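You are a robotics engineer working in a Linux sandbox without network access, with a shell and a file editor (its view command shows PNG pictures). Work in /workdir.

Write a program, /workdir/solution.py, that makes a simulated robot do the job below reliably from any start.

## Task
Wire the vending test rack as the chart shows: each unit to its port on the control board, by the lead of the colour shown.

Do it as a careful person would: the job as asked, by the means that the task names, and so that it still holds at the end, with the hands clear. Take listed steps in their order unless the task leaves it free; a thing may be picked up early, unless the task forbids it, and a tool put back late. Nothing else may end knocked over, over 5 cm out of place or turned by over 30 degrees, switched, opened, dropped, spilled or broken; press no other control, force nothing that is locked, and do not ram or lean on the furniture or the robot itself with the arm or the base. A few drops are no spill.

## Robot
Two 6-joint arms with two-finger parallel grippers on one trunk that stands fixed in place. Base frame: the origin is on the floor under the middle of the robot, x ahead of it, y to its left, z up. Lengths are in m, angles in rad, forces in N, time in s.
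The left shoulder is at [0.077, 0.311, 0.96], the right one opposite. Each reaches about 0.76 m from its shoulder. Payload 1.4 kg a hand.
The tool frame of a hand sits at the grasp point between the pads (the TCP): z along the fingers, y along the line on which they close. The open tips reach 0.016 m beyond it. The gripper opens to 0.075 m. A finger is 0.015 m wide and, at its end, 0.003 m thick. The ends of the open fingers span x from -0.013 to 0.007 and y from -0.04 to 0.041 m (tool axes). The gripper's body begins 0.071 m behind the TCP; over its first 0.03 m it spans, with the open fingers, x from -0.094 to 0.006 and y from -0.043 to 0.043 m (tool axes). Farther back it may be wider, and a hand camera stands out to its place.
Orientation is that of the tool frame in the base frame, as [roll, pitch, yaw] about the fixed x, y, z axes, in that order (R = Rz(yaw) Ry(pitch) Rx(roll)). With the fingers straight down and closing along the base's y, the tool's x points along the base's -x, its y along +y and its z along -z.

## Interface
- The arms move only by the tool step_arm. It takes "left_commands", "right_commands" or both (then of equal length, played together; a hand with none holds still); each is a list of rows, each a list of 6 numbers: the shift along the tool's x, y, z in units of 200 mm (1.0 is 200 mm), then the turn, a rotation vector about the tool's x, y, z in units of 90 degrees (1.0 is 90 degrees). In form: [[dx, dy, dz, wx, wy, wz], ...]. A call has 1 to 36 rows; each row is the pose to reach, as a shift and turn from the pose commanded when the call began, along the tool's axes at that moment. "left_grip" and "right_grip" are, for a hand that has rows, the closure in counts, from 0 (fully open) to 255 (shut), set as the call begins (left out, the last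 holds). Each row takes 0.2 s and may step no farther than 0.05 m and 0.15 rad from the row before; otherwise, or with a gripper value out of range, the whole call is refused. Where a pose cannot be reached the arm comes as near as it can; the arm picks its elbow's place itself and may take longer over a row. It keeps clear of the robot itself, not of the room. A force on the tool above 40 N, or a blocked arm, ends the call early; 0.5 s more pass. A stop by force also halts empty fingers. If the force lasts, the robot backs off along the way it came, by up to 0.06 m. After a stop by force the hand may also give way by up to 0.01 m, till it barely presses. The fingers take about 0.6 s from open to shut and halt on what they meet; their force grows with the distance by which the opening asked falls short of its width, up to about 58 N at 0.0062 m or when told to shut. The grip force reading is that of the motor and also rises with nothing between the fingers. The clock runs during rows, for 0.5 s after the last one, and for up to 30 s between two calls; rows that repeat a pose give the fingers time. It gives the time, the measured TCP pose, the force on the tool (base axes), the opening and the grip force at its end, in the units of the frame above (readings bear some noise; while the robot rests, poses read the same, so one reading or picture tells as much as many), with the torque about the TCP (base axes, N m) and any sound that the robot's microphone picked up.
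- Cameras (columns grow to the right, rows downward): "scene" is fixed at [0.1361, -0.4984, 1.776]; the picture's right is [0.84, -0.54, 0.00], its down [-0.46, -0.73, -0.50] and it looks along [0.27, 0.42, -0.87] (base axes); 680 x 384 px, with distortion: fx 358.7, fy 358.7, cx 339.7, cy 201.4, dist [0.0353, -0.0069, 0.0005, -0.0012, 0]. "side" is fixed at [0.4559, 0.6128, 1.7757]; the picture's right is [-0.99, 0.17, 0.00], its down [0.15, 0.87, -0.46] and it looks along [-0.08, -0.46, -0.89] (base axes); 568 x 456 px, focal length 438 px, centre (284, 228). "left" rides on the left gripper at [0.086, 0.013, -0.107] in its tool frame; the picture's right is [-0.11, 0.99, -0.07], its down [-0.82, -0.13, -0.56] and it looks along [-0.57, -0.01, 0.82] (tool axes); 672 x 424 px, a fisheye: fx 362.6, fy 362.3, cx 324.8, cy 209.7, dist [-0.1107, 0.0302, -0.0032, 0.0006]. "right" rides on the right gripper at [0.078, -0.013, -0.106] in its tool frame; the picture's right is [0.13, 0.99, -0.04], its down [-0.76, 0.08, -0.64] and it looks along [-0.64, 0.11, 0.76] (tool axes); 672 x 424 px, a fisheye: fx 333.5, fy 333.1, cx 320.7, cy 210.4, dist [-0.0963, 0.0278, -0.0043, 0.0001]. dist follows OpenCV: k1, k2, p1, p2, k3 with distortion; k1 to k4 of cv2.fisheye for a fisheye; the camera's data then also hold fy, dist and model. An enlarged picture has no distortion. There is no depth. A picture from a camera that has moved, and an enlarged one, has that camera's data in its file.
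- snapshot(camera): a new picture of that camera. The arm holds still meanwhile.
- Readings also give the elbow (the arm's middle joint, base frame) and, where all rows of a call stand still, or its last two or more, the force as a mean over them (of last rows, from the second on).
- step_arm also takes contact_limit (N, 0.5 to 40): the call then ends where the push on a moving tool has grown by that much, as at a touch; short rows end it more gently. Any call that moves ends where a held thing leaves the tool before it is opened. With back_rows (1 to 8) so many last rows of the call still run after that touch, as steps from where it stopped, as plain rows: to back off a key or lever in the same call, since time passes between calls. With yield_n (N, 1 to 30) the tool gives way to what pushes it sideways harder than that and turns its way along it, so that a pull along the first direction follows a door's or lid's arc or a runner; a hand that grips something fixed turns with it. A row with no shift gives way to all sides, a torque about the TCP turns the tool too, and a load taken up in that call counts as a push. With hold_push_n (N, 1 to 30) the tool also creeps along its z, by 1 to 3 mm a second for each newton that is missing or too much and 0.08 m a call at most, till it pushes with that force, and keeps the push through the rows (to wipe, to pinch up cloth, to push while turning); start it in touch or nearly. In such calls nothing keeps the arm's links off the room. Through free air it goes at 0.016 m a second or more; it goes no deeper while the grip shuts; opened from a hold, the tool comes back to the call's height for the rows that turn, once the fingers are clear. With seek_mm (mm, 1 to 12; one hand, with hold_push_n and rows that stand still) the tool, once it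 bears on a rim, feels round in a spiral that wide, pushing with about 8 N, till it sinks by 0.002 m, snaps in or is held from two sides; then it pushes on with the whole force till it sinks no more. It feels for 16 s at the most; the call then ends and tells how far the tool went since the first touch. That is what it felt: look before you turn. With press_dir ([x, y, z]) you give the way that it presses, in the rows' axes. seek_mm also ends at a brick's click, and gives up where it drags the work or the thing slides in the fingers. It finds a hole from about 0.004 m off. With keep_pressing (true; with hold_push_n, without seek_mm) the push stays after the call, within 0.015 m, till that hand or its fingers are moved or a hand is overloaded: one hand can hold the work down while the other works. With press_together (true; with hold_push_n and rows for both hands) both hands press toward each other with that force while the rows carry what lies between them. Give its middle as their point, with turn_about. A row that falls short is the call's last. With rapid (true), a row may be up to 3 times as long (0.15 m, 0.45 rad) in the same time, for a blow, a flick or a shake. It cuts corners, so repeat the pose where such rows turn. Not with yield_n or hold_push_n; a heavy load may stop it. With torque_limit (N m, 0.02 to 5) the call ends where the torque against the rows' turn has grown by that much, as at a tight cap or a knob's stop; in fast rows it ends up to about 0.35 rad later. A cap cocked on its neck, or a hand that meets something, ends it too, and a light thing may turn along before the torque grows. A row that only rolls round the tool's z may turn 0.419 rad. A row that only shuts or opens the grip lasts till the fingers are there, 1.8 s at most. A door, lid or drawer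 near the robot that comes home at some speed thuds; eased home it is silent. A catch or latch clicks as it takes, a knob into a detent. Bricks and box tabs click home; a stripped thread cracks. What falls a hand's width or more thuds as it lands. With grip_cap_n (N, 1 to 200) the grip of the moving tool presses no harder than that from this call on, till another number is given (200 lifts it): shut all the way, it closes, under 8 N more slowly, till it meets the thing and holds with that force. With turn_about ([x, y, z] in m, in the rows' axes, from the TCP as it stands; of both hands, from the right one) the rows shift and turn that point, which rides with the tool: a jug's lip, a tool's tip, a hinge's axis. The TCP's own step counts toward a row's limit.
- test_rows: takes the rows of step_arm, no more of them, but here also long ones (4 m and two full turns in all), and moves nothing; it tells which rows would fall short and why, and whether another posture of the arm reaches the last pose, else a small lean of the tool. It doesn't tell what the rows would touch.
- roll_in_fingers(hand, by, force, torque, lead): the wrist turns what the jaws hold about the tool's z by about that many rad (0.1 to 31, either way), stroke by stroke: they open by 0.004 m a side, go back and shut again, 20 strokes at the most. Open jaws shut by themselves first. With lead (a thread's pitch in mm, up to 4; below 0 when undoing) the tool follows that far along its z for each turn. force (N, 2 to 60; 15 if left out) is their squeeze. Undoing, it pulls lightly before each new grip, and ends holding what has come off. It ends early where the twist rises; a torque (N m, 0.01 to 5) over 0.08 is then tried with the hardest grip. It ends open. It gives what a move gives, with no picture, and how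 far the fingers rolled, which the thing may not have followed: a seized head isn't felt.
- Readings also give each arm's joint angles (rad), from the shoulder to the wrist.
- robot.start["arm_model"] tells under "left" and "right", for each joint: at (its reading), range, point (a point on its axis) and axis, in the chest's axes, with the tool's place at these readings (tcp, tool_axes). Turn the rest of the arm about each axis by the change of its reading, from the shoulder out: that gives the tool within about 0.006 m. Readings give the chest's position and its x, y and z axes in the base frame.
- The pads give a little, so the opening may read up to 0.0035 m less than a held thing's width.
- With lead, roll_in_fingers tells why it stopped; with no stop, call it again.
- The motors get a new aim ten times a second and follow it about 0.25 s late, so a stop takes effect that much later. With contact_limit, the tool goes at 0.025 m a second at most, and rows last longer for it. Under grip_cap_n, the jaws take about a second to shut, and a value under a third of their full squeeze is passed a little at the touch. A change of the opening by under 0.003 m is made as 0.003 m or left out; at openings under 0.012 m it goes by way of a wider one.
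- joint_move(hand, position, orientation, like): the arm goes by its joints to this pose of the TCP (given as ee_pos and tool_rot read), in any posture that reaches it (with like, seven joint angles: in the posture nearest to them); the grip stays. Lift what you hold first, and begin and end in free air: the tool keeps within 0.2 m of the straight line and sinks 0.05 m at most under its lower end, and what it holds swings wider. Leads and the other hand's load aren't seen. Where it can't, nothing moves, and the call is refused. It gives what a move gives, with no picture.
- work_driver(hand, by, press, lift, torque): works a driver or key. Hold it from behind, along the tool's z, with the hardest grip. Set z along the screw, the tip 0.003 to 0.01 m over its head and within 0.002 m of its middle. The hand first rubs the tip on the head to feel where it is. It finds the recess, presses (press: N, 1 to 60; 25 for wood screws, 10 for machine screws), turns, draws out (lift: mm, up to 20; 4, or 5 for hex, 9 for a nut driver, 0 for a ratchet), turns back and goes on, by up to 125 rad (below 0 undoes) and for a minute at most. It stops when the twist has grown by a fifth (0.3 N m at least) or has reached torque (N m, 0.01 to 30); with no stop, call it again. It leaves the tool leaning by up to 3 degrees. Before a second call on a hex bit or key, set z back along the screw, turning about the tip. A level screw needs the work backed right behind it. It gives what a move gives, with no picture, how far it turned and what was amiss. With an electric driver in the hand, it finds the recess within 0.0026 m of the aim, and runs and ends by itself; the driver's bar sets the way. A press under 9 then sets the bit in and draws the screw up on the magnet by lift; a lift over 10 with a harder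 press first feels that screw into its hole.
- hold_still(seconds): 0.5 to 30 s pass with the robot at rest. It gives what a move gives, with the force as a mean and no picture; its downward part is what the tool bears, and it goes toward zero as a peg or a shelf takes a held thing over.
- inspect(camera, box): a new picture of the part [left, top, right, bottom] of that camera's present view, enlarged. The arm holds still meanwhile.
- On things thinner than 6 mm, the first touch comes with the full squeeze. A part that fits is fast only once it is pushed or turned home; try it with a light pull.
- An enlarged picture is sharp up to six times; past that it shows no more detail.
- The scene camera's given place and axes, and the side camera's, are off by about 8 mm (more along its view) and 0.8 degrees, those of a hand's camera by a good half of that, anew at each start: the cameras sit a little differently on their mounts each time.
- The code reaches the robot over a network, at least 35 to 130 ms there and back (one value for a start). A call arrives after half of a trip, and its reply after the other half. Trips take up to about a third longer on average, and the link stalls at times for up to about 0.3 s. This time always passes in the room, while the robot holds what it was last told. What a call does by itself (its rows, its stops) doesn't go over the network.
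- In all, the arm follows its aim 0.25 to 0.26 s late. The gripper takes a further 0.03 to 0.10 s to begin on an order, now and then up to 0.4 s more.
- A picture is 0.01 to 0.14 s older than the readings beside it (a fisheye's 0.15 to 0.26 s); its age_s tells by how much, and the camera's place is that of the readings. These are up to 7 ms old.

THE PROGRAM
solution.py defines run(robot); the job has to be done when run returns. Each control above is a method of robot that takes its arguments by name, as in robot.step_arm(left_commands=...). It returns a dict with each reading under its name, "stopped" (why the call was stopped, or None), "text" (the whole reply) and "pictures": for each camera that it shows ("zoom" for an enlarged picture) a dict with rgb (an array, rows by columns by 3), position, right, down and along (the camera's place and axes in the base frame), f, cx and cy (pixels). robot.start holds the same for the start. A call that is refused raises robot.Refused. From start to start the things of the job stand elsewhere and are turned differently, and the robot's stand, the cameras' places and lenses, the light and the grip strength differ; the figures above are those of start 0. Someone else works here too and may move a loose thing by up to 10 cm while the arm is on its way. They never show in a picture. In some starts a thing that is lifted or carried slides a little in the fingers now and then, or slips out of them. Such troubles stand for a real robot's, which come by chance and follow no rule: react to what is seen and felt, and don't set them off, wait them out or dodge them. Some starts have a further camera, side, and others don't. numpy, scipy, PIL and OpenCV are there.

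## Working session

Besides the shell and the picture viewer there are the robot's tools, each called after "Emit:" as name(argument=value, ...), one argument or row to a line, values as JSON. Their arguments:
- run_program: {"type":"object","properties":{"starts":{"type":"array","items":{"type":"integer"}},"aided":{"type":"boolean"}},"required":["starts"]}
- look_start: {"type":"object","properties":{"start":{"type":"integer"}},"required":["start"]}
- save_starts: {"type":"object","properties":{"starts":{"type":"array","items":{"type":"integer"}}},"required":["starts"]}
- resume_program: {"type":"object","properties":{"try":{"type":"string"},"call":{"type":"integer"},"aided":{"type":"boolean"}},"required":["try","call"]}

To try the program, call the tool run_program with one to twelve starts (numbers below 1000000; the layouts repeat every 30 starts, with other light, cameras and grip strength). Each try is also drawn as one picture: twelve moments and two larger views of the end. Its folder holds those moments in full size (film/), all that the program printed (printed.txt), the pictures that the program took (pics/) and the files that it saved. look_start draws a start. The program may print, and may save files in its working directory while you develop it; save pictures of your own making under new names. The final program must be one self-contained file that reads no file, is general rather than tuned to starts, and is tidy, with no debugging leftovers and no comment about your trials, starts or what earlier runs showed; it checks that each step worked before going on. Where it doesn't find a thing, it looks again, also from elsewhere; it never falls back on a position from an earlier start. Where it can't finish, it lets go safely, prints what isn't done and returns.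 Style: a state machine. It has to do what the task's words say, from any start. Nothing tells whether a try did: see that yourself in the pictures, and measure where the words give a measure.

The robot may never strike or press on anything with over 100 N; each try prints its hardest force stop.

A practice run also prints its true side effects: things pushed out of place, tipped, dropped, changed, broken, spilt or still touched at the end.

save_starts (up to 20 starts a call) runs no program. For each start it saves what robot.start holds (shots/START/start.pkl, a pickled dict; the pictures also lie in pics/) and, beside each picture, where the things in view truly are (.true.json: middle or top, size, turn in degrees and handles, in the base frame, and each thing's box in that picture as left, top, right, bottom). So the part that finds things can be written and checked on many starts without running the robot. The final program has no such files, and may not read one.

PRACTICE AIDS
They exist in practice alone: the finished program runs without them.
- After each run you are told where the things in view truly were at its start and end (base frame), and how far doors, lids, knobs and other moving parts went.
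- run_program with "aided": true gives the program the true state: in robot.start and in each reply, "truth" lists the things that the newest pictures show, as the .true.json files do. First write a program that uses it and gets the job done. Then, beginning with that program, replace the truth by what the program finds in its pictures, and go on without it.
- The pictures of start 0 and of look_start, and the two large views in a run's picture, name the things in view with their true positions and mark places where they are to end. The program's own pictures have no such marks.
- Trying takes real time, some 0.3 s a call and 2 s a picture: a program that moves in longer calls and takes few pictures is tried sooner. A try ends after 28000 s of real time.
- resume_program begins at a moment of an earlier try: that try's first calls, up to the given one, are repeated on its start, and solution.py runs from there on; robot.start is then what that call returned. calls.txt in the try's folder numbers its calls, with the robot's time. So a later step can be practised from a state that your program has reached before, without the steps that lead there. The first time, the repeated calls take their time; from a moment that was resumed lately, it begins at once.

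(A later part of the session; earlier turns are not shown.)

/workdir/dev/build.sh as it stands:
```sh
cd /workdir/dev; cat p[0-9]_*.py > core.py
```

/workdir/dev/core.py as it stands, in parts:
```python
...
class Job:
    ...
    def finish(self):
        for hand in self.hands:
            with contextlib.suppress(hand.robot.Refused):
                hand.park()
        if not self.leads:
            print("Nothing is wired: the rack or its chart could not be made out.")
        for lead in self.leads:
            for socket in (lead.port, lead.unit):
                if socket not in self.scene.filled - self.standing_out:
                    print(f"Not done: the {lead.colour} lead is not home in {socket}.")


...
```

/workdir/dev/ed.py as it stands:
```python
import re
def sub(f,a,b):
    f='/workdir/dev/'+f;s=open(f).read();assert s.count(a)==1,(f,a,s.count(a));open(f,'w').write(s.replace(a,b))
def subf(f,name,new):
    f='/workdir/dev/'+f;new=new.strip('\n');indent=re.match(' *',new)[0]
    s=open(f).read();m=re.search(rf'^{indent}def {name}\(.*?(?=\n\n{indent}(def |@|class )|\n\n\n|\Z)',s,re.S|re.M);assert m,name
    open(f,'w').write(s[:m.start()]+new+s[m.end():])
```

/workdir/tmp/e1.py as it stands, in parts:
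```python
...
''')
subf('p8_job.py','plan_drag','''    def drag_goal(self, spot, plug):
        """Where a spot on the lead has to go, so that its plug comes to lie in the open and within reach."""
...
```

```bash
cd /workdir && cp dev/fallback_080.py solution.py && cat dev/p1_geom.py dev/p5_arm.py
```

```text
"""Wires the vending test rack as its chart shows.

The hand cameras read the chart, locate the rack by its socket plates and fit a model to each plug, on the
table and in the fingers. A state machine then takes plug after plug to its socket and checks that it is home.
Poses are 4x4 matrices in the rack's frame: its origin is on the table under the middle of the front face, x goes
into the rack, y to the left and z up. Lengths are in m, angles in rad.
"""
import contextlib
import itertools

import cv2
import numpy as np
from scipy import ndimage
from scipy.optimize import least_squares, linear_sum_assignment
from scipy.spatial.transform import Rotation

DEG = np.pi / 180
AHEAD, LEFT, UP = np.eye(3)


# ---------------------------------------------------------------------------------------------- geometry

def pose(position=(0, 0, 0), rotation=None):
    T = np.eye(4)
    T[:3, 3] = position
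    if rotation is not None:
        T[:3, :3] = rotation
    return T


def rot(vector):
    return Rotation.from_rotvec(vector).as_matrix()


def rotvec(matrix):
    return Rotation.from_matrix(matrix).as_rotvec()


def inv(T):
    return pose(-T[:3, :3].T @ T[:3, 3], T[:3, :3].T)


def apply(T, points):
    return np.asarray(points) @ T[:3, :3].T + T[:3, 3]


def shifted(T, shift):
    return pose(T[:3, 3] + shift, T[:3, :3])


def nudged(T, step):
    """T shifted by step[:3] and turned by step[3:6], in its own axes."""
    return T @ pose(step[:3], rot(step[3:6]))


def difference(A, B):
    """The shift and the turn, in fixed axes, that lead from pose A to pose B."""
    return B[:3, 3] - A[:3, 3], rotvec(B[:3, :3] @ A[:3, :3].T)


def between(A, B, step, turn_step):
    """Evenly spaced poses from A (left out) to B."""
    shift, turn = difference(A, B)
    count = int(max(1, np.ceil(norm(shift) / step), np.ceil(norm(turn) / turn_step)))
    return [pose(A[:3, 3] + shift * k / count, rot(turn * k / count) @ A[:3, :3]) for k in range(1, count + 1)]


def route(waypoints, step):
    return [T for A, B in zip(waypoints, waypoints[1:]) for T in between(A, B, step, 0.13)]


def norm(vectors):
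    return np.linalg.norm(vectors, axis=-1)


def unit(vectors):
    return vectors / np.maximum(norm(vectors), 1e-12)[..., None]


def wrap(angle):
    return (angle + np.pi) % (2 * np.pi) - np.pi


def heading_of(T):
    return np.arctan2(T[1, 0], T[0, 0])


def level(position, heading):
    return pose(position, rot(UP * heading))


def ramp(values, low, high):
    return np.clip((values - low) / (high - low), 0, 1)


def tool_axes(heading, lean, side=0.0):
    """Fingers down with the camera behind them, leant forward, tipped sideways and turned to a heading."""
    return rot(UP * heading) @ rot([side, 0, 0]) @ rot([0, -lean, 0]) @ np.diag([-1.0, 1.0, -1.0])


class View:
    """An undistorted picture and the pose of its camera (x right, y down, z along the view)."""

    def __init__(self, picture, camera):
        self.rgb = np.asarray(picture["rgb"], np.float32)
        self.f = float(picture["f"])
        self.centre = np.array([picture["cx"], picture["cy"]], float)
        self.camera = camera
        self.tints = {}

    def tint(self, colour, blur=0.0):
        if colour not in self.tints:
            self.tints[colour] = tint(cv2.GaussianBlur(self.rgb, (0, 0), 0.6), colour)
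        return cv2.GaussianBlur(self.tints[colour], (0, 0), blur) if blur > 0.6 else self.tints[colour]

    def scale(self, point):
        """Pixels to the metre at this point."""
        return self.f / max((point - self.camera[:3, 3]) @ self.camera[:3, 2], 0.02)

    def project(self, points, frame=None):
        local = apply(inv(self.camera) if frame is None else inv(self.camera) @ frame, points)
        return local[..., :2] / np.maximum(local[..., 2:], 1e-4) * self.f + self.centre

    def rays(self, pixels):
        plane = (np.asarray(pixels) - self.centre) / self.f
        return np.concatenate([plane, np.ones_like(plane[..., :1])], -1) @ self.camera[:3, :3].T

    def at_height(self, pixels, height):
        rays = self.rays(pixels)
        return self.camera[:3, 3] + rays * ((height - self.camera[2, 3]) / np.minimum(rays[..., 2:], -1e-3))

    def holds(self, pixels, margin=2):
        size = np.array(self.rgb.shape[1::-1])
        return ((pixels >= margin) & (pixels <= size - 1 - margin)).all(-1)


def sample(image, pixels):
    """Bilinear samples of an image at pixels of any leading shape."""
    flat = np.clip(pixels, -9, 9000).reshape(-1, 2).astype(np.float32)
    padded = np.concatenate([flat, np.zeros((-len(flat) % 512 or 512, 2), np.float32)]).reshape(-1, 512, 2)
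    values = cv2.remap(image, padded, None, cv2.INTER_LINEAR, borderMode=cv2.BORDER_REPLICATE)
    return values.reshape((-1,) + image.shape[2:])[:len(flat)].reshape(pixels.shape[:-1] + image.shape[2:])


def find_steps(image, pixels, normals, reach, blur=1.0):
    """Where the image falls (a coloured one: changes) most along each normal: offsets and step heights."""
    pad = 3 * blur + 1
    offsets = np.arange(-reach - pad, reach + pad + 0.01, 0.5)
    profiles = sample(image, pixels[:, None] + offsets[:, None] * normals[:, None])
    fall = -ndimage.gaussian_filter1d(profiles, 2 * blur, axis=1, order=1, mode="nearest") * 5 * np.hypot(blur, 1)
    if image.ndim == 3:
        fall = norm(fall)
    nearness = np.where(np.abs(offsets) <= reach, 1 - 0.3 * (offsets / reach) ** 2, 0)
    peak = np.clip(np.argmax(fall * nearness, 1), 1, len(offsets) - 2)
    before, at, after = (fall[np.arange(len(pixels)), peak + k] for k in (-1, 0, 1))
    curve = np.minimum(before - 2 * at + after, -1e-9)
    is_peak = (at >= before) & (at >= after)
    return offsets[peak] + np.clip(0.25 * (before - after) / curve, -0.5, 0.5), at * is_peak


def robust_fit(residuals, priors, size, scale, rounds=6):
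    """Gauss-Newton for a small step: residuals (in pixels) beyond scale fade out, priors always count."""
    step = np.zeros(size)
    base, held = residuals(step), priors(step)
    probes = np.eye(size) * 1e-5
    J = np.stack([residuals(probe) - base for probe in probes], 1) / 1e-5
    P = np.stack([priors(probe) - held for probe in probes], 1) / 1e-5
    for k in range(rounds):
        width = scale * max(1, 3 - k)
        weights = 1 / (1 + ((base + J @ step) / width) ** 2) ** 2 / scale ** 2
        step = -np.linalg.solve(J.T @ (J * weights[:, None]) + P.T @ P, J.T @ (weights * base) + P.T @ held)
    return step, base + J @ step


# ---------------------------------------------------------------------------------------------- the arms

OPEN = 0.075
JOINT_GIVE = np.array([0, 0.04, 0.025, 0.02, 0, 0])
STIFFNESS = np.array([80.0, 80.0, 80.0, 10.0, 10.0, 10.0])
CAMERA_FIELD = np.array([0.85, 0.62])
FINGERTIPS = np.array([[0.004, -0.039, 0.016], [0.004, 0.039, 0.016]])


class Chain:
    """Forward and inverse kinematics of one arm, for many poses at once."""

    def __init__(self, model, chest):
        self.used = [k for k, axis in enumerate(model["axis"]) if norm(np.array(axis)) > 0.5]
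        self.rest = np.array(model["at"])[self.used]
        self.low, self.high = np.array(model["range"])[self.used].T
        self.points = apply(chest, np.array(model["point"])[self.used])
        self.axes = unit(np.array(model["axis"])[self.used]) @ chest[:3, :3].T
        self.tool = chest @ pose(model["tcp"], Rotation.from_matrix(np.array(model["tool_axes"]).T).as_matrix())

    def forward(self, angles):
        """Tool poses, joint places and joint axes for rows of joint angles."""
        R, shift = np.tile(np.eye(3), (len(angles), 1, 1)), np.zeros((len(angles), 3))
        places, axes = [], []
        for point, axis, turn in zip(self.points, self.axes, (angles - self.rest).T):
            places.append(R @ point + shift)
            axes.append(R @ axis)
            K = np.cross(np.eye(3), axis)
            R = R @ (np.eye(3) + np.sin(turn)[:, None, None] * K + (1 - np.cos(turn))[:, None, None] * (K @ K))
            shift = places[-1] - R @ point
        tools = np.tile(np.eye(4), (len(angles), 1, 1))
        tools[:, :3, :3], tools[:, :3, 3] = R, shift
        return tools @ self.tool, np.stack(places, 1), np.stack(axes, 1)

    def sag(self, angles):
        """How far each joint gives under the hand's weight."""
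        tools, places, axes = self.forward(angles)
        weight_at = (places[:, -1] + tools[:, :3, 3]) / 2
        return (np.cross(weight_at[:, None] - places, -UP) * axes).sum(2) * JOINT_GIVE

    def solve(self, targets, margin=0.0, near=None):
        """Joint angles for tool poses, and whether each is reached with the elbow bent and off the limits."""
        targets = np.array(targets).reshape(-1, 4, 4)
        upper_arm, forearm = unit(np.diff(self.points[1:4], axis=0))
        low, high = self.low + margin, self.high - margin
        low[2] = self.rest[2] - np.arccos(upper_arm @ forearm) + max(0.03, 0.2 + 3 * margin)
        angles = np.broadcast_to(np.clip(self.rest if near is None else near, low, high), (len(targets), 6))
        for _ in range(40):
            tools, places, axes = self.forward(angles)
            shift = targets[:, :3, 3] - tools[:, :3, 3]
            turn = rotvec(targets[:, :3, :3] @ tools[:, :3, :3].transpose(0, 2, 1))
            error = np.concatenate([shift, 0.25 * turn], 1)
            Jt = np.concatenate([np.cross(axes, tools[:, None, :3, 3] - places), 0.25 * axes], 2)
            damping = (1e-5 + 0.02 * norm(error))[:, None, None] * np.eye(6)
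            for _ in range(2):
                step = np.linalg.solve(Jt @ Jt.transpose(0, 2, 1) + damping, Jt @ error[..., None])[..., 0]
                Jt[np.where(step < 0, angles <= low, angles >= high)] = 0
            angles = np.clip(angles + step * np.minimum(1, 0.5 / (norm(step) + 1e-9))[:, None], low, high)
            if norm(step).max() < 2e-5:
                break
        return angles, norm(error) < 1e-3


def picture_pose(picture):
    axes = np.array([picture["right"], picture["down"], picture["along"]], float).T
    return pose(picture["position"], Rotation.from_matrix(axes).as_matrix())


class Arm:
    """One arm with its camera. All poses that go in and out are the hand's true ones, in the rack's frame.

    They differ from the readings by the joints' offsets and sag; the offsets and the rack's place are learnt
    from sights of the rack.
    """

    def __init__(self, robot, name):
        self.robot, self.name, self.partner = robot, name, None
        self.side = 1 if name == "left" else -1
        start = robot.start
        self.chain = Chain(start["arm_model"][name], pose(start["chest position"], np.array(start["chest axes"]).T))
        self.base, self.offsets, self.snaps, self.thuds = np.eye(4), np.zeros(6), 0, 0
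        self.read(start)
        self.command, self.command_known = self.angles.copy(), True
        self.lens = {key: value for key, value in start["pictures"][name].items() if key != "rgb"}
        self.given_mount = inv(self.reading) @ picture_pose(self.lens)
        self.mount = self.given_mount.copy()

    def read(self, reply):
        rotation = Rotation.from_euler("xyz", reply[self.name + "_tool_rot"]).as_matrix()
        self.angles = np.array(reply[self.name + "_joint angles"])[self.chain.used]
        self.take_reading(pose(reply[self.name + "_ee_pos"], rotation))
        self.width = reply[self.name + "_width"]
        self.listen(reply)

    def listen(self, reply):
        heard = reply.get("heard") or ""
        self.snaps += "snap" in heard
        self.thuds += "thud" in heard

    def take_reading(self, reading):
        self.reading = reading
        self.angles = self.chain.solve(reading, -0.2, self.angles)[0][0]

    def true_pose(self, angles):
        angles = np.atleast_2d(angles)
        return self.base @ self.chain.forward(angles + self.offsets + self.chain.sag(angles))[0]

    def solve(self, poses, margin=0.03):
        """The motor angles that put the hand at each pose, and whether the arm can take them."""
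        true_angles, reached = self.chain.solve(inv(self.base) @ np.array(poses), -0.1)
        angles = true_angles - self.offsets
        angles -= self.chain.sag(angles - self.chain.sag(angles))
        allowed, within = self.chain.solve(self.chain.forward(angles)[0], margin, angles + 1e-3)
        return allowed, reached & within

    @property
    def tool(self):
        return self.true_pose(self.angles)[0]

    @property
    def aim(self):
        return self.true_pose(self.command)[0]

    @property
    def lag(self):
        return norm((self.aim - self.tool)[:3, 3])

    @property
    def shoulder(self):
        return apply(self.base, self.chain.points[1])

    def stretch(self, place):
        return norm((place - self.shoulder)[:2])

    def calibrate(self, sights):
        """Fits the rack's place and the joints' offsets to pairs of motor angles and camera poses."""
        angles, cameras = (np.array(column) for column in zip(*sights))
        rough = cameras[0] @ inv(self.chain.forward(angles[:1])[0][0] @ self.mount)
        mount = self.mount
        spread = np.r_[0.004, 0.004, 1e-4, 0.01, 0.01, 0.06, 0.06, 0.06, [0.001] * 3, [0.008] * 3]

        def misfit(x):
            self.base = level(x[:3], x[3]) @ pose(rotation=rot([x[4], x[5], 0]))
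            self.offsets, self.mount = x[6:12], nudged(mount, x[12:18])
            errors = [np.r_[difference(T @ self.mount, camera)] for T, camera in zip(self.true_pose(angles), cameras)]
            return np.r_[(errors / np.repeat([0.0015, 0.004], 3)).ravel(), x[4:] / spread]

        fit = least_squares(misfit, np.r_[rough[:3, 3], heading_of(rough), np.zeros(14)], loss="soft_l1")
        return np.median(np.abs(misfit(fit.x))) < 2

    def centre_camera(self, views):
        """Corrects the camera's place on the hand by the open fingertips, which stay dark in all the views."""
        brightest = cv2.GaussianBlur(np.max([view.rgb.max(2) for view in views], 0), (0, 0), 0.7)
        view = View(dict(rgb=views[0].rgb, f=views[0].f, cx=views[0].centre[0], cy=views[0].centre[1]), self.mount)
        span = 0.14 * view.f
        across, ahead = np.meshgrid(np.arange(-span, span, 0.25), np.arange(-1.5 * span, span, 0.25))
        tips = []
        for tip in FINGERTIPS:
            pixel = view.project(tip)
            forward = unit(pixel - view.project(tip + [0, 0.003 * np.sign(tip[1]), -0.02]))
            grid = pixel + ahead[..., None] * forward + across[..., None] * [-forward[1], forward[0]]
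            patch = sample(brightest, grid)
            dark, light = np.percentile(patch, [2, 60])
            labels, count = ndimage.label(patch < 0.55 * dark + 0.45 * light)
            if not count:
                return False
            finger = labels == 1 + np.argmax(np.bincount(labels.ravel())[1:])
            tips.append(grid[finger & (ahead > ahead[finger].max() - 0.005 * view.f)].mean(0))
        fit = least_squares(lambda shift: (view.project(FINGERTIPS - shift) - tips).ravel(), np.zeros(3))
        if norm(fit.x) > 0.035 or norm(fit.fun) > 0.02 * view.f:
            return False
        self.mount = shifted(self.mount, fit.x)
        return True

    def within_reach(self, T):
        """This pose, drawn toward the shoulder as far as it takes to reach it."""
        inward = unit((self.shoulder - T[:3, 3]) * [1, 1, 0])
        poses = [shifted(T, inward * shift) for shift in np.arange(0, 0.25, 0.01)]
        return poses[np.argmax(self.solve(poses)[1])]

    def drive(self, path, width=None, **options):
        """Runs through motor angles, with a row for each or more. Gives why the robot stopped early, or None."""
        if width is not None:
            options[self.name + "_grip"] = int(round(255 * (1 - width / OPEN)))
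        path = np.array([self.command, *path])
        for _ in range(2):
            poses = self.chain.forward(path)[0]
            counts = [len(between(A, B, 0.045, 0.14)) for A, B in zip(poses, poses[1:])]
            path = np.vstack([path[0], *[np.linspace(a, b, n + 1)[1:] for a, b, n in zip(path, path[1:], counts)]])
        for first in range(1, len(path), 36):
            part = path[first:first + 36]
            steps = inv(self.chain.forward(self.command[None])[0][0]) @ self.chain.forward(part)[0]
            rows = [[*map(float, T[:3, 3] / 0.2), *map(float, rotvec(T[:3, :3]) / (np.pi / 2))] for T in steps]
            reply = self.robot.step_arm(**{self.name + "_commands": rows}, **options)
            self.read(reply)
            self.partner.read(reply)
            self.command = part[-1]
            if "out of reach" in reply["text"]:
                self.command, self.command_known = self.angles, False
            if reply["stopped"]:
                for arm in (self, self.partner):
                    arm.command, arm.command_known = arm.angles, False
                return reply["stopped"]
        return None

    def restate(self):
        """Rows count from the pose last commanded. Where the robot has altered that, it is given anew, close by
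        and with the joints off their limits."""
        angles, like = self.chain.solve(self.reading, 0.08, self.angles)[0], np.zeros(7)
        like[self.chain.used], target = angles[0], self.chain.forward(angles)[0][0]
        orientation = Rotation.from_matrix(target[:3, :3]).as_euler("xyz")
        with contextlib.suppress(self.robot.Refused):
            self.read(self.robot.joint_move(hand=self.name, position=target[:3, 3].tolist(),
                                            orientation=orientation.tolist(), like=like.tolist()))
            self.command, self.command_known = angles[0], True

    def move(self, *waypoints, step=0.04, rest=0, **options):
        """Goes along straight lines through the waypoints and stands for rest rows."""
        poses = route([self.aim, *waypoints], step)
        return self.drive(self.solve(poses + poses[-1:] * rest, 0.01)[0], **options)

    def grip(self, width):
        self.drive([self.command] * 3, width=width)

    def correct(self, target, step=0.015):
        """Goes to a pose close by, allowing for how far friction leaves the hand from its aim."""
        shift, turn = difference(self.tool, self.aim)
        share = 1 / max(1, norm(shift) / 0.008, norm(turn) / 0.04)
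        self.move(pose(target[:3, 3] + share * shift, rot(share * turn) @ target[:3, :3]), step=step, rest=1)

    def settle(self, target, within):
        """Corrects till the hand rests this near to a pose. False if something holds it back."""
        for _ in range(3):
            self.correct(target)
            if norm((target - self.tool)[:3, 3]) < within or self.lag > 0.014:
                break
        return norm((target - self.tool)[:3, 3]) < within + 0.005

    def loaded(self, target, point, force):
        """The motor angles at which the soft joints hold the hand at a pose while a point of it exerts a force."""
        angles = self.solve([target], 0.01)[0][0]
        _, places, axes = self.chain.forward((angles + self.offsets)[None])
        leverage = np.cross(axes[0], apply(inv(self.base), point) - places[0]) @ self.base[:3, :3].T
        return angles + leverage @ force / STIFFNESS

    def look(self, target, half_width):
        """A picture round a point; half_width is the tangent of half the angle that it spans."""
        local = apply(inv(self.tool @ self.mount), target)
        wanted = local[:2] / max(local[2], 1e-3)
        middle = np.clip(wanted, -CAMERA_FIELD, CAMERA_FIELD)
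        off = norm(unit(np.r_[wanted, 1]) - unit(np.r_[middle, 1]))
        return self.picture(middle, max(half_width, min(half_width + off, 0.7)))

    def picture(self, middle, half_width):
        lens = self.lens
        K = np.array([[lens["f"], 0, lens["cx"]], [0, lens.get("fy", lens["f"]), lens["cy"]], [0, 0, 1]])
        ends = np.add(middle, [[[-half_width, 0], [half_width, 0]]])
        (left, row_a), (right, row_b) = cv2.fisheye.distortPoints(ends, K, np.array(lens["dist"], float))[0]
        row = int(np.clip((row_a + row_b) / 2, 8, 415))
        left = int(np.clip(left, 0, 640))
        box = [left, row - 8, int(np.clip(right, left + 24, 672)), row + 8]
        reply = self.robot.inspect(camera=self.name, box=box)
        picture = reply["pictures"]["zoom"]
        self.listen(reply)
        self.take_reading(picture_pose(picture) @ inv(self.given_mount))
        return View(picture, self.tool @ self.mount)
```

```bash
cd /workdir && sed -n 36,200p dev/p2_rack.py; cat dev/p3_chart.py
```

```text
def fit_rims(view, points, darkward, face, reach, tilt_spread):
    """Fits the rims on a flat face to the picture from a near guess. Gives its pose and the matched points."""
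    pale = paleness(view)
    guess, swell, matched = face, 0.0, np.zeros(len(points), bool)
    for span in (reach, reach / 2, reach / 4, 0, 0):
        pixels = view.project(points, face)
        along = unit(view.project(points + 1e-3 * np.cross([1, 0, 0], darkward), face) - pixels)
        across = view.project(points + 1e-3 * darkward, face) - pixels
        across -= along * (across * along).sum(1, keepdims=True)
        seen = view.holds(pixels, 5)
        if seen.sum() < 20:
            return face, np.zeros_like(matched)
        normals = unit(across)
        span = max(2.5, span * 1e3 * np.median(norm(across[seen])))
        offsets, heights = find_steps(pale, pixels, normals, span)
        found = pixels + offsets[:, None] * normals
        use = seen & (heights > np.maximum(10, 0.22 * sample(pale, found - 2 * normals)))
        if use.sum() < 20:
            return face, np.zeros_like(matched)

        def residuals(step):
            moved = view.project(points[use], nudged(face, step))
            return ((moved - found[use]) * normals[use]).sum(1) + swell + step[6]

        def priors(step):
            shift, turn = difference(guess, nudged(face, step))
            return np.r_[shift / 0.03, turn / tilt_spread, (swell + step[6]) / 0.3]

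        step, errors = robust_fit(residuals, priors, 7, max(0.4, span / 6))
        face, swell = nudged(face, step), swell + step[6]
        matched = use.copy()
        matched[use] = np.abs(errors) < 0.7
    return face, matched


def refine_rack(view, rack, tilt_spread):
    return fit_rims(view, PLATE_POINTS, PLATE_OUTWARD, rack, 0.004, tilt_spread)


def track_rack(view):
    """The rack's pose in a picture that shows it within a few centimetres of where it is expected, or None."""
    pale = np.log(cv2.GaussianBlur(paleness(view), (0, 0), 1.5) + 8)
    shifts = np.mgrid[-32:33:8, -90:91:3, -15:16:3].reshape(3, -1).T * 1e-3
    inner, outer = (view.project((PLATE_POINTS + side * PLATE_OUTWARD)[2::4] + shifts[:, None])
                    for side in (-0.003, 0.003))
    contrast = (np.clip(sample(pale, inner) - sample(pale, outer), -0.5, 0.5) * view.holds(outer)).sum(1)
    near = np.abs(shifts[:, 1]) < 0.02
    guesses = np.unique([np.zeros(3), shifts[np.argmax(contrast * near)], shifts[np.argmax(contrast)]], axis=0)
    fits = []
    for guess in guesses:
        rack, matched = refine_rack(view, pose(guess), 1 * DEG + norm(guess))
        moved = apply(rack, view.camera[:3, 3]) - view.camera[:3, 3]
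        per_plate = matched.reshape(len(SOCKETS), -1).sum(1)
        evidence = per_plate[per_plate >= 9].sum()
        fits.append((0.85 * evidence - 20 if abs(moved[1]) > 0.02 else evidence - 400 * norm(moved), rack))
    evidence, rack = max(fits, key=lambda fit: fit[0])
    return rack if evidence >= 32 else None


def pale_quadrangles(view):
    """The corners of every pale quadrangle with a hole in its middle."""
    pale = cv2.GaussianBlur(paleness(view), (0, 0), 0.7)
    found = []
    for threshold in sorted(range(45, 225, 15), key=lambda level: abs(level - 125)):
        contours, tree = cv2.findContours((pale > threshold).astype(np.uint8), cv2.RETR_CCOMP, cv2.CHAIN_APPROX_NONE)
        for index, hole in enumerate(contours):
            if tree[0, index, 3] < 0:
                continue
            rim = contours[tree[0, index, 3]]
            area = cv2.contourArea(rim)
            if not (150 < area < 20000 and 0.015 < cv2.contourArea(hole) / area < 0.3):
                continue
            centre = hole[:, 0].mean(0)
            corners = cv2.approxPolyDP(rim, 0.12 * np.sqrt(area), True)[:, 0].astype(float)
            if (len(corners) == 4 and norm(corners.mean(0) - centre) < 0.1 * np.sqrt(area)
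                    and all(norm(centre - other.mean(0)) > 5 for other in found)):
                found.append(corners)
    return found


def find_rack(view):
    """The rack's pose from any picture that shows four or more of its plates, or None."""
    plates = sorted(pale_quadrangles(view), key=lambda corners: -unit(view.rays(corners.mean(0))[:2])[1])
    signs = np.array([[1, 1], [1, -1], [-1, -1], [-1, 1]])
    model = np.array([[[0, y + dy, SOCKET_HEIGHT + dz] for dy, dz in signs * PLATE] for y in SOCKETS.values()])
    K = np.array([[view.f, 0, view.centre[0]], [0, view.f, view.centre[1]], [0, 0, 1]])
    guesses = {}
    for first in range(len(plates) - 1):
        ordered = []
        for corners in plates:
            middle = corners.mean(0)
            upward = view.project(view.camera[:3, 3] + view.rays(middle) + 0.01 * UP) - middle
            axes = unit(np.array([plates[first].mean(0) - plates[first + 1].mean(0), upward]))
            ordered.append(corners[np.argmax((corners - middle) @ np.linalg.pinv(axes) @ signs.T, 0)])
        ordered = np.array(ordered)
        for socket in range(len(model) - 1):
            seen, known = np.array([first, first + 1]), np.array([socket, socket + 1])
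            for tolerance in (0.6, 0.4, 0.25, 0.15):
                _, turn, shift = cv2.solvePnP(model[known].reshape(-1, 3), ordered[seen].reshape(-1, 2), K, None,
                                              flags=cv2.SOLVEPNP_SQPNP)
                rack = view.camera @ pose(shift.ravel(), rot(turn.ravel()))
                misses = norm(ordered[:, None] - view.project(model, rack)).mean(2)
                seen, known = np.nonzero(misses < tolerance * norm(ordered[:, :1] - ordered[:, 3:]))
                if len(seen) < 3:
                    break
            if len(seen) >= 4 and rack[2, 2] > np.cos(25 * DEG):
                guesses[tuple(seen), tuple(known)] = rack
    fits = [refine_rack(view, guess, 10 * DEG) for guess in guesses.values()]
    rack, matched = max(fits, key=lambda fit: fit[1].sum(), default=(None, np.zeros(1)))
    return rack if matched.sum() >= 150 else None


# ---------------------------------------------------------------------------------------------- chart and table

UNITS = ("COINS", "KEYPAD", "BILLS", "DISPLAY", "MOTOR")
PORTS = ("A", "B", "C", "D", "E")
INKS = {"yellow": (1.0, 0.9, 0.3), "blue": (0.3, 0.48, 0.92), "green": (0.3, 0.68, 0.42), "white": (1.0, 1.0, 1.0),
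        "red": (0.86, 0.3, 0.24)}
CHART_FACE = pose([-0.085, 0, 0], rot([0, 30 * DEG, 0]))
CHART_SHEET = np.array([[[0, -0.21, 0], [0.006, 0.21, 0.307]]])
CHART_ROWS = 0.229 - 0.038 * np.arange(5)
UNIT_BOXES = [((0.1348, z), (0.0583, 0.016)) for z in CHART_ROWS]
PORT_BOXES = [((-0.1578, z), (0.0248, 0.016)) for z in CHART_ROWS]
BARS = [((-0.028, z - 0.009), (0.08, 0.003)) for z in CHART_ROWS]
BOX_POINTS, BOX_OUTWARD = rims(UNIT_BOXES + PORT_BOXES)


def find_chart(view):
    """The pose of the chart's face, found by its dark boxes, or None."""
    pale = np.log(cv2.GaussianBlur(paleness(view), (0, 0), 2.0) + 8)
    places = np.mgrid[0.15:0.37:0.008, -0.2:0.25:0.008, 0:1].reshape(3, -1).T
    guesses = []
    for heading in np.arange(-24, 25, 3) * DEG:
        face = level([0, 0, 0], heading) @ CHART_FACE
        inner, outer = (view.project(apply(face, BOX_POINTS + side * BOX_OUTWARD)[1::3] + places[:, None])
                        for side in (-0.003, 0.003))
        scores = (np.clip(sample(pale, outer) - sample(pale, inner), -0.5, 0.5) * view.holds(outer)).sum(1)
        guesses.append((scores.max(), shifted(face, places[np.argmax(scores)])))
    fits = [fit_rims(view, BOX_POINTS, -BOX_OUTWARD, guess, 0.006, 3 * DEG)
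            for _, guess in sorted(guesses, key=lambda guess: -guess[0])[:4]]
    face, matched = max(fits, key=lambda fit: fit[1].sum())
    return face if matched.mean() > 0.6 else None


def cut_out(view, face, rectangle, inset=0.0):
    """An upright picture of a rectangle on a flat face."""
    (y, z), (half_y, half_z) = rectangle[0], np.subtract(rectangle[1], inset)
    zs, ys = np.mgrid[z + half_z:z - half_z:-0.0005, y + half_y:y - half_y:-0.0005]
    return sample(view.rgb, view.project(np.stack([0 * ys, ys, zs], -1), face))


def lettering(ink, letters):
    """Light lettering, cropped and scaled to a pattern that can be compared."""
    left, top, width, height = cv2.boundingRect((ink >= np.percentile(ink, [20, 99]).mean()).astype(np.uint8))
    pattern = cv2.resize(ink[top:top + height, left:left + width], (16 * letters, 20), interpolation=cv2.INTER_AREA)
    pattern = cv2.GaussianBlur(pattern, (0, 0), 1.2)
    return unit((pattern - pattern.mean()).ravel())


def typeset(word):
    glyphs = []
    for letter in word:
        glyph = np.zeros((90, 90), np.uint8)
        cv2.putText(glyph, letter, (8, 76), cv2.FONT_HERSHEY_SIMPLEX, 2.6, 255, 11)
        glyphs += [glyph[:, glyph.any(0)], np.zeros((90, 8), np.uint8)]
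    return np.hstack(glyphs).astype(np.float32)


def assign(likeness, names, least):
    """A different name for each row, or None if one of them is too unlike its row."""
    rows, columns = linear_sum_assignment(-np.array(likeness))
    return [names[column] for column in columns] if np.array(likeness)[rows, columns].min() > least else None


def read_words(view, face, boxes, words):
    inks = [cut_out(view, face, box, 0.0015).mean(-1) for box in boxes]
    return assign([[lettering(ink, len(word)) @ lettering(typeset(word), len(word)) for word in words]
                   for ink in inks], words, 0.38)


def read_chart(view, face):
    """The chart's rows as (unit, colour, port), or None if they cannot all be read."""
    bars = np.array([np.median(cut_out(view, face, bar), (0, 1)) for bar in BARS])
    paper = np.percentile(cut_out(view, face, ((-0.028, 0.153), (0.08, 0.09))), 80, (0, 1))
    columns = (read_words(view, face, UNIT_BOXES, UNITS),
               assign(-norm(bars[:, None] / paper - list(INKS.values())), list(INKS), -0.35),
               read_words(view, face, PORT_BOXES, PORTS))
    if None in columns or any((a in ROUND_SOCKETS) != (b in ROUND_SOCKETS) for a, _, b in zip(*columns)):
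        return None
    return list(zip(*columns))


def find_table(views):
    """The middle and the radius of the round table, whose top is warmer in colour than the floor."""
    grid = np.moveaxis(np.mgrid[-0.6:1.3:0.005, -1:1:0.005, 0:1][..., 0], 0, -1)
    slope = np.zeros(grid.shape[:2] + (2,), np.float32)
    for view in views:
        pixels = view.project(grid)
        warmth = cv2.GaussianBlur(sample(view.tint("table"), pixels), (0, 0), 1.5)
        slope += np.stack(np.gradient(warmth), -1) * ndimage.minimum_filter(view.holds(pixels), 7)[..., None]
    turns = np.linspace(0, 2 * np.pi, 90, endpoint=False)
    spokes = np.stack([np.cos(turns), np.sin(turns)], 1)
    best = np.array([0.35, 0.0, 0.6])
    for span, step in (([0.2, 0.24, 0.12], 0.015), ([0.015] * 3, 0.003)):
        circles = best + np.array(list(itertools.product(*[np.arange(-reach, reach + 1e-6, step) for reach in span])))
        edge = (circles[:, None, :2] + circles[:, None, 2:] * spokes - grid[0, 0, :2]) / 0.005
        best = circles[np.argmin((sample(slope, edge[..., ::-1]) * spokes).sum((1, 2)))]
    return best[:2], best[2]
```

```bash
cd /workdir/dev && python - <<'E'
from ed import *
sub('p8_job.py','if socket not in self.scene.filled - self.standing_out:','if socket not in (self.scene.filled & self.latched) - self.standing_out:')
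E
cd .. && sh dev/build.sh && awk 'length>120' dev/core.py; cp dev/core.py solution.py; cp dev/core.py dev/core_082.py; diff dev/core.py dev/fallback_080.py; rm -rf runs/080_*/pics
```

```text
1910c1910
<                 if socket not in (self.scene.filled & self.latched) - self.standing_out:
---
>                 if socket not in self.scene.filled - self.standing_out:
```

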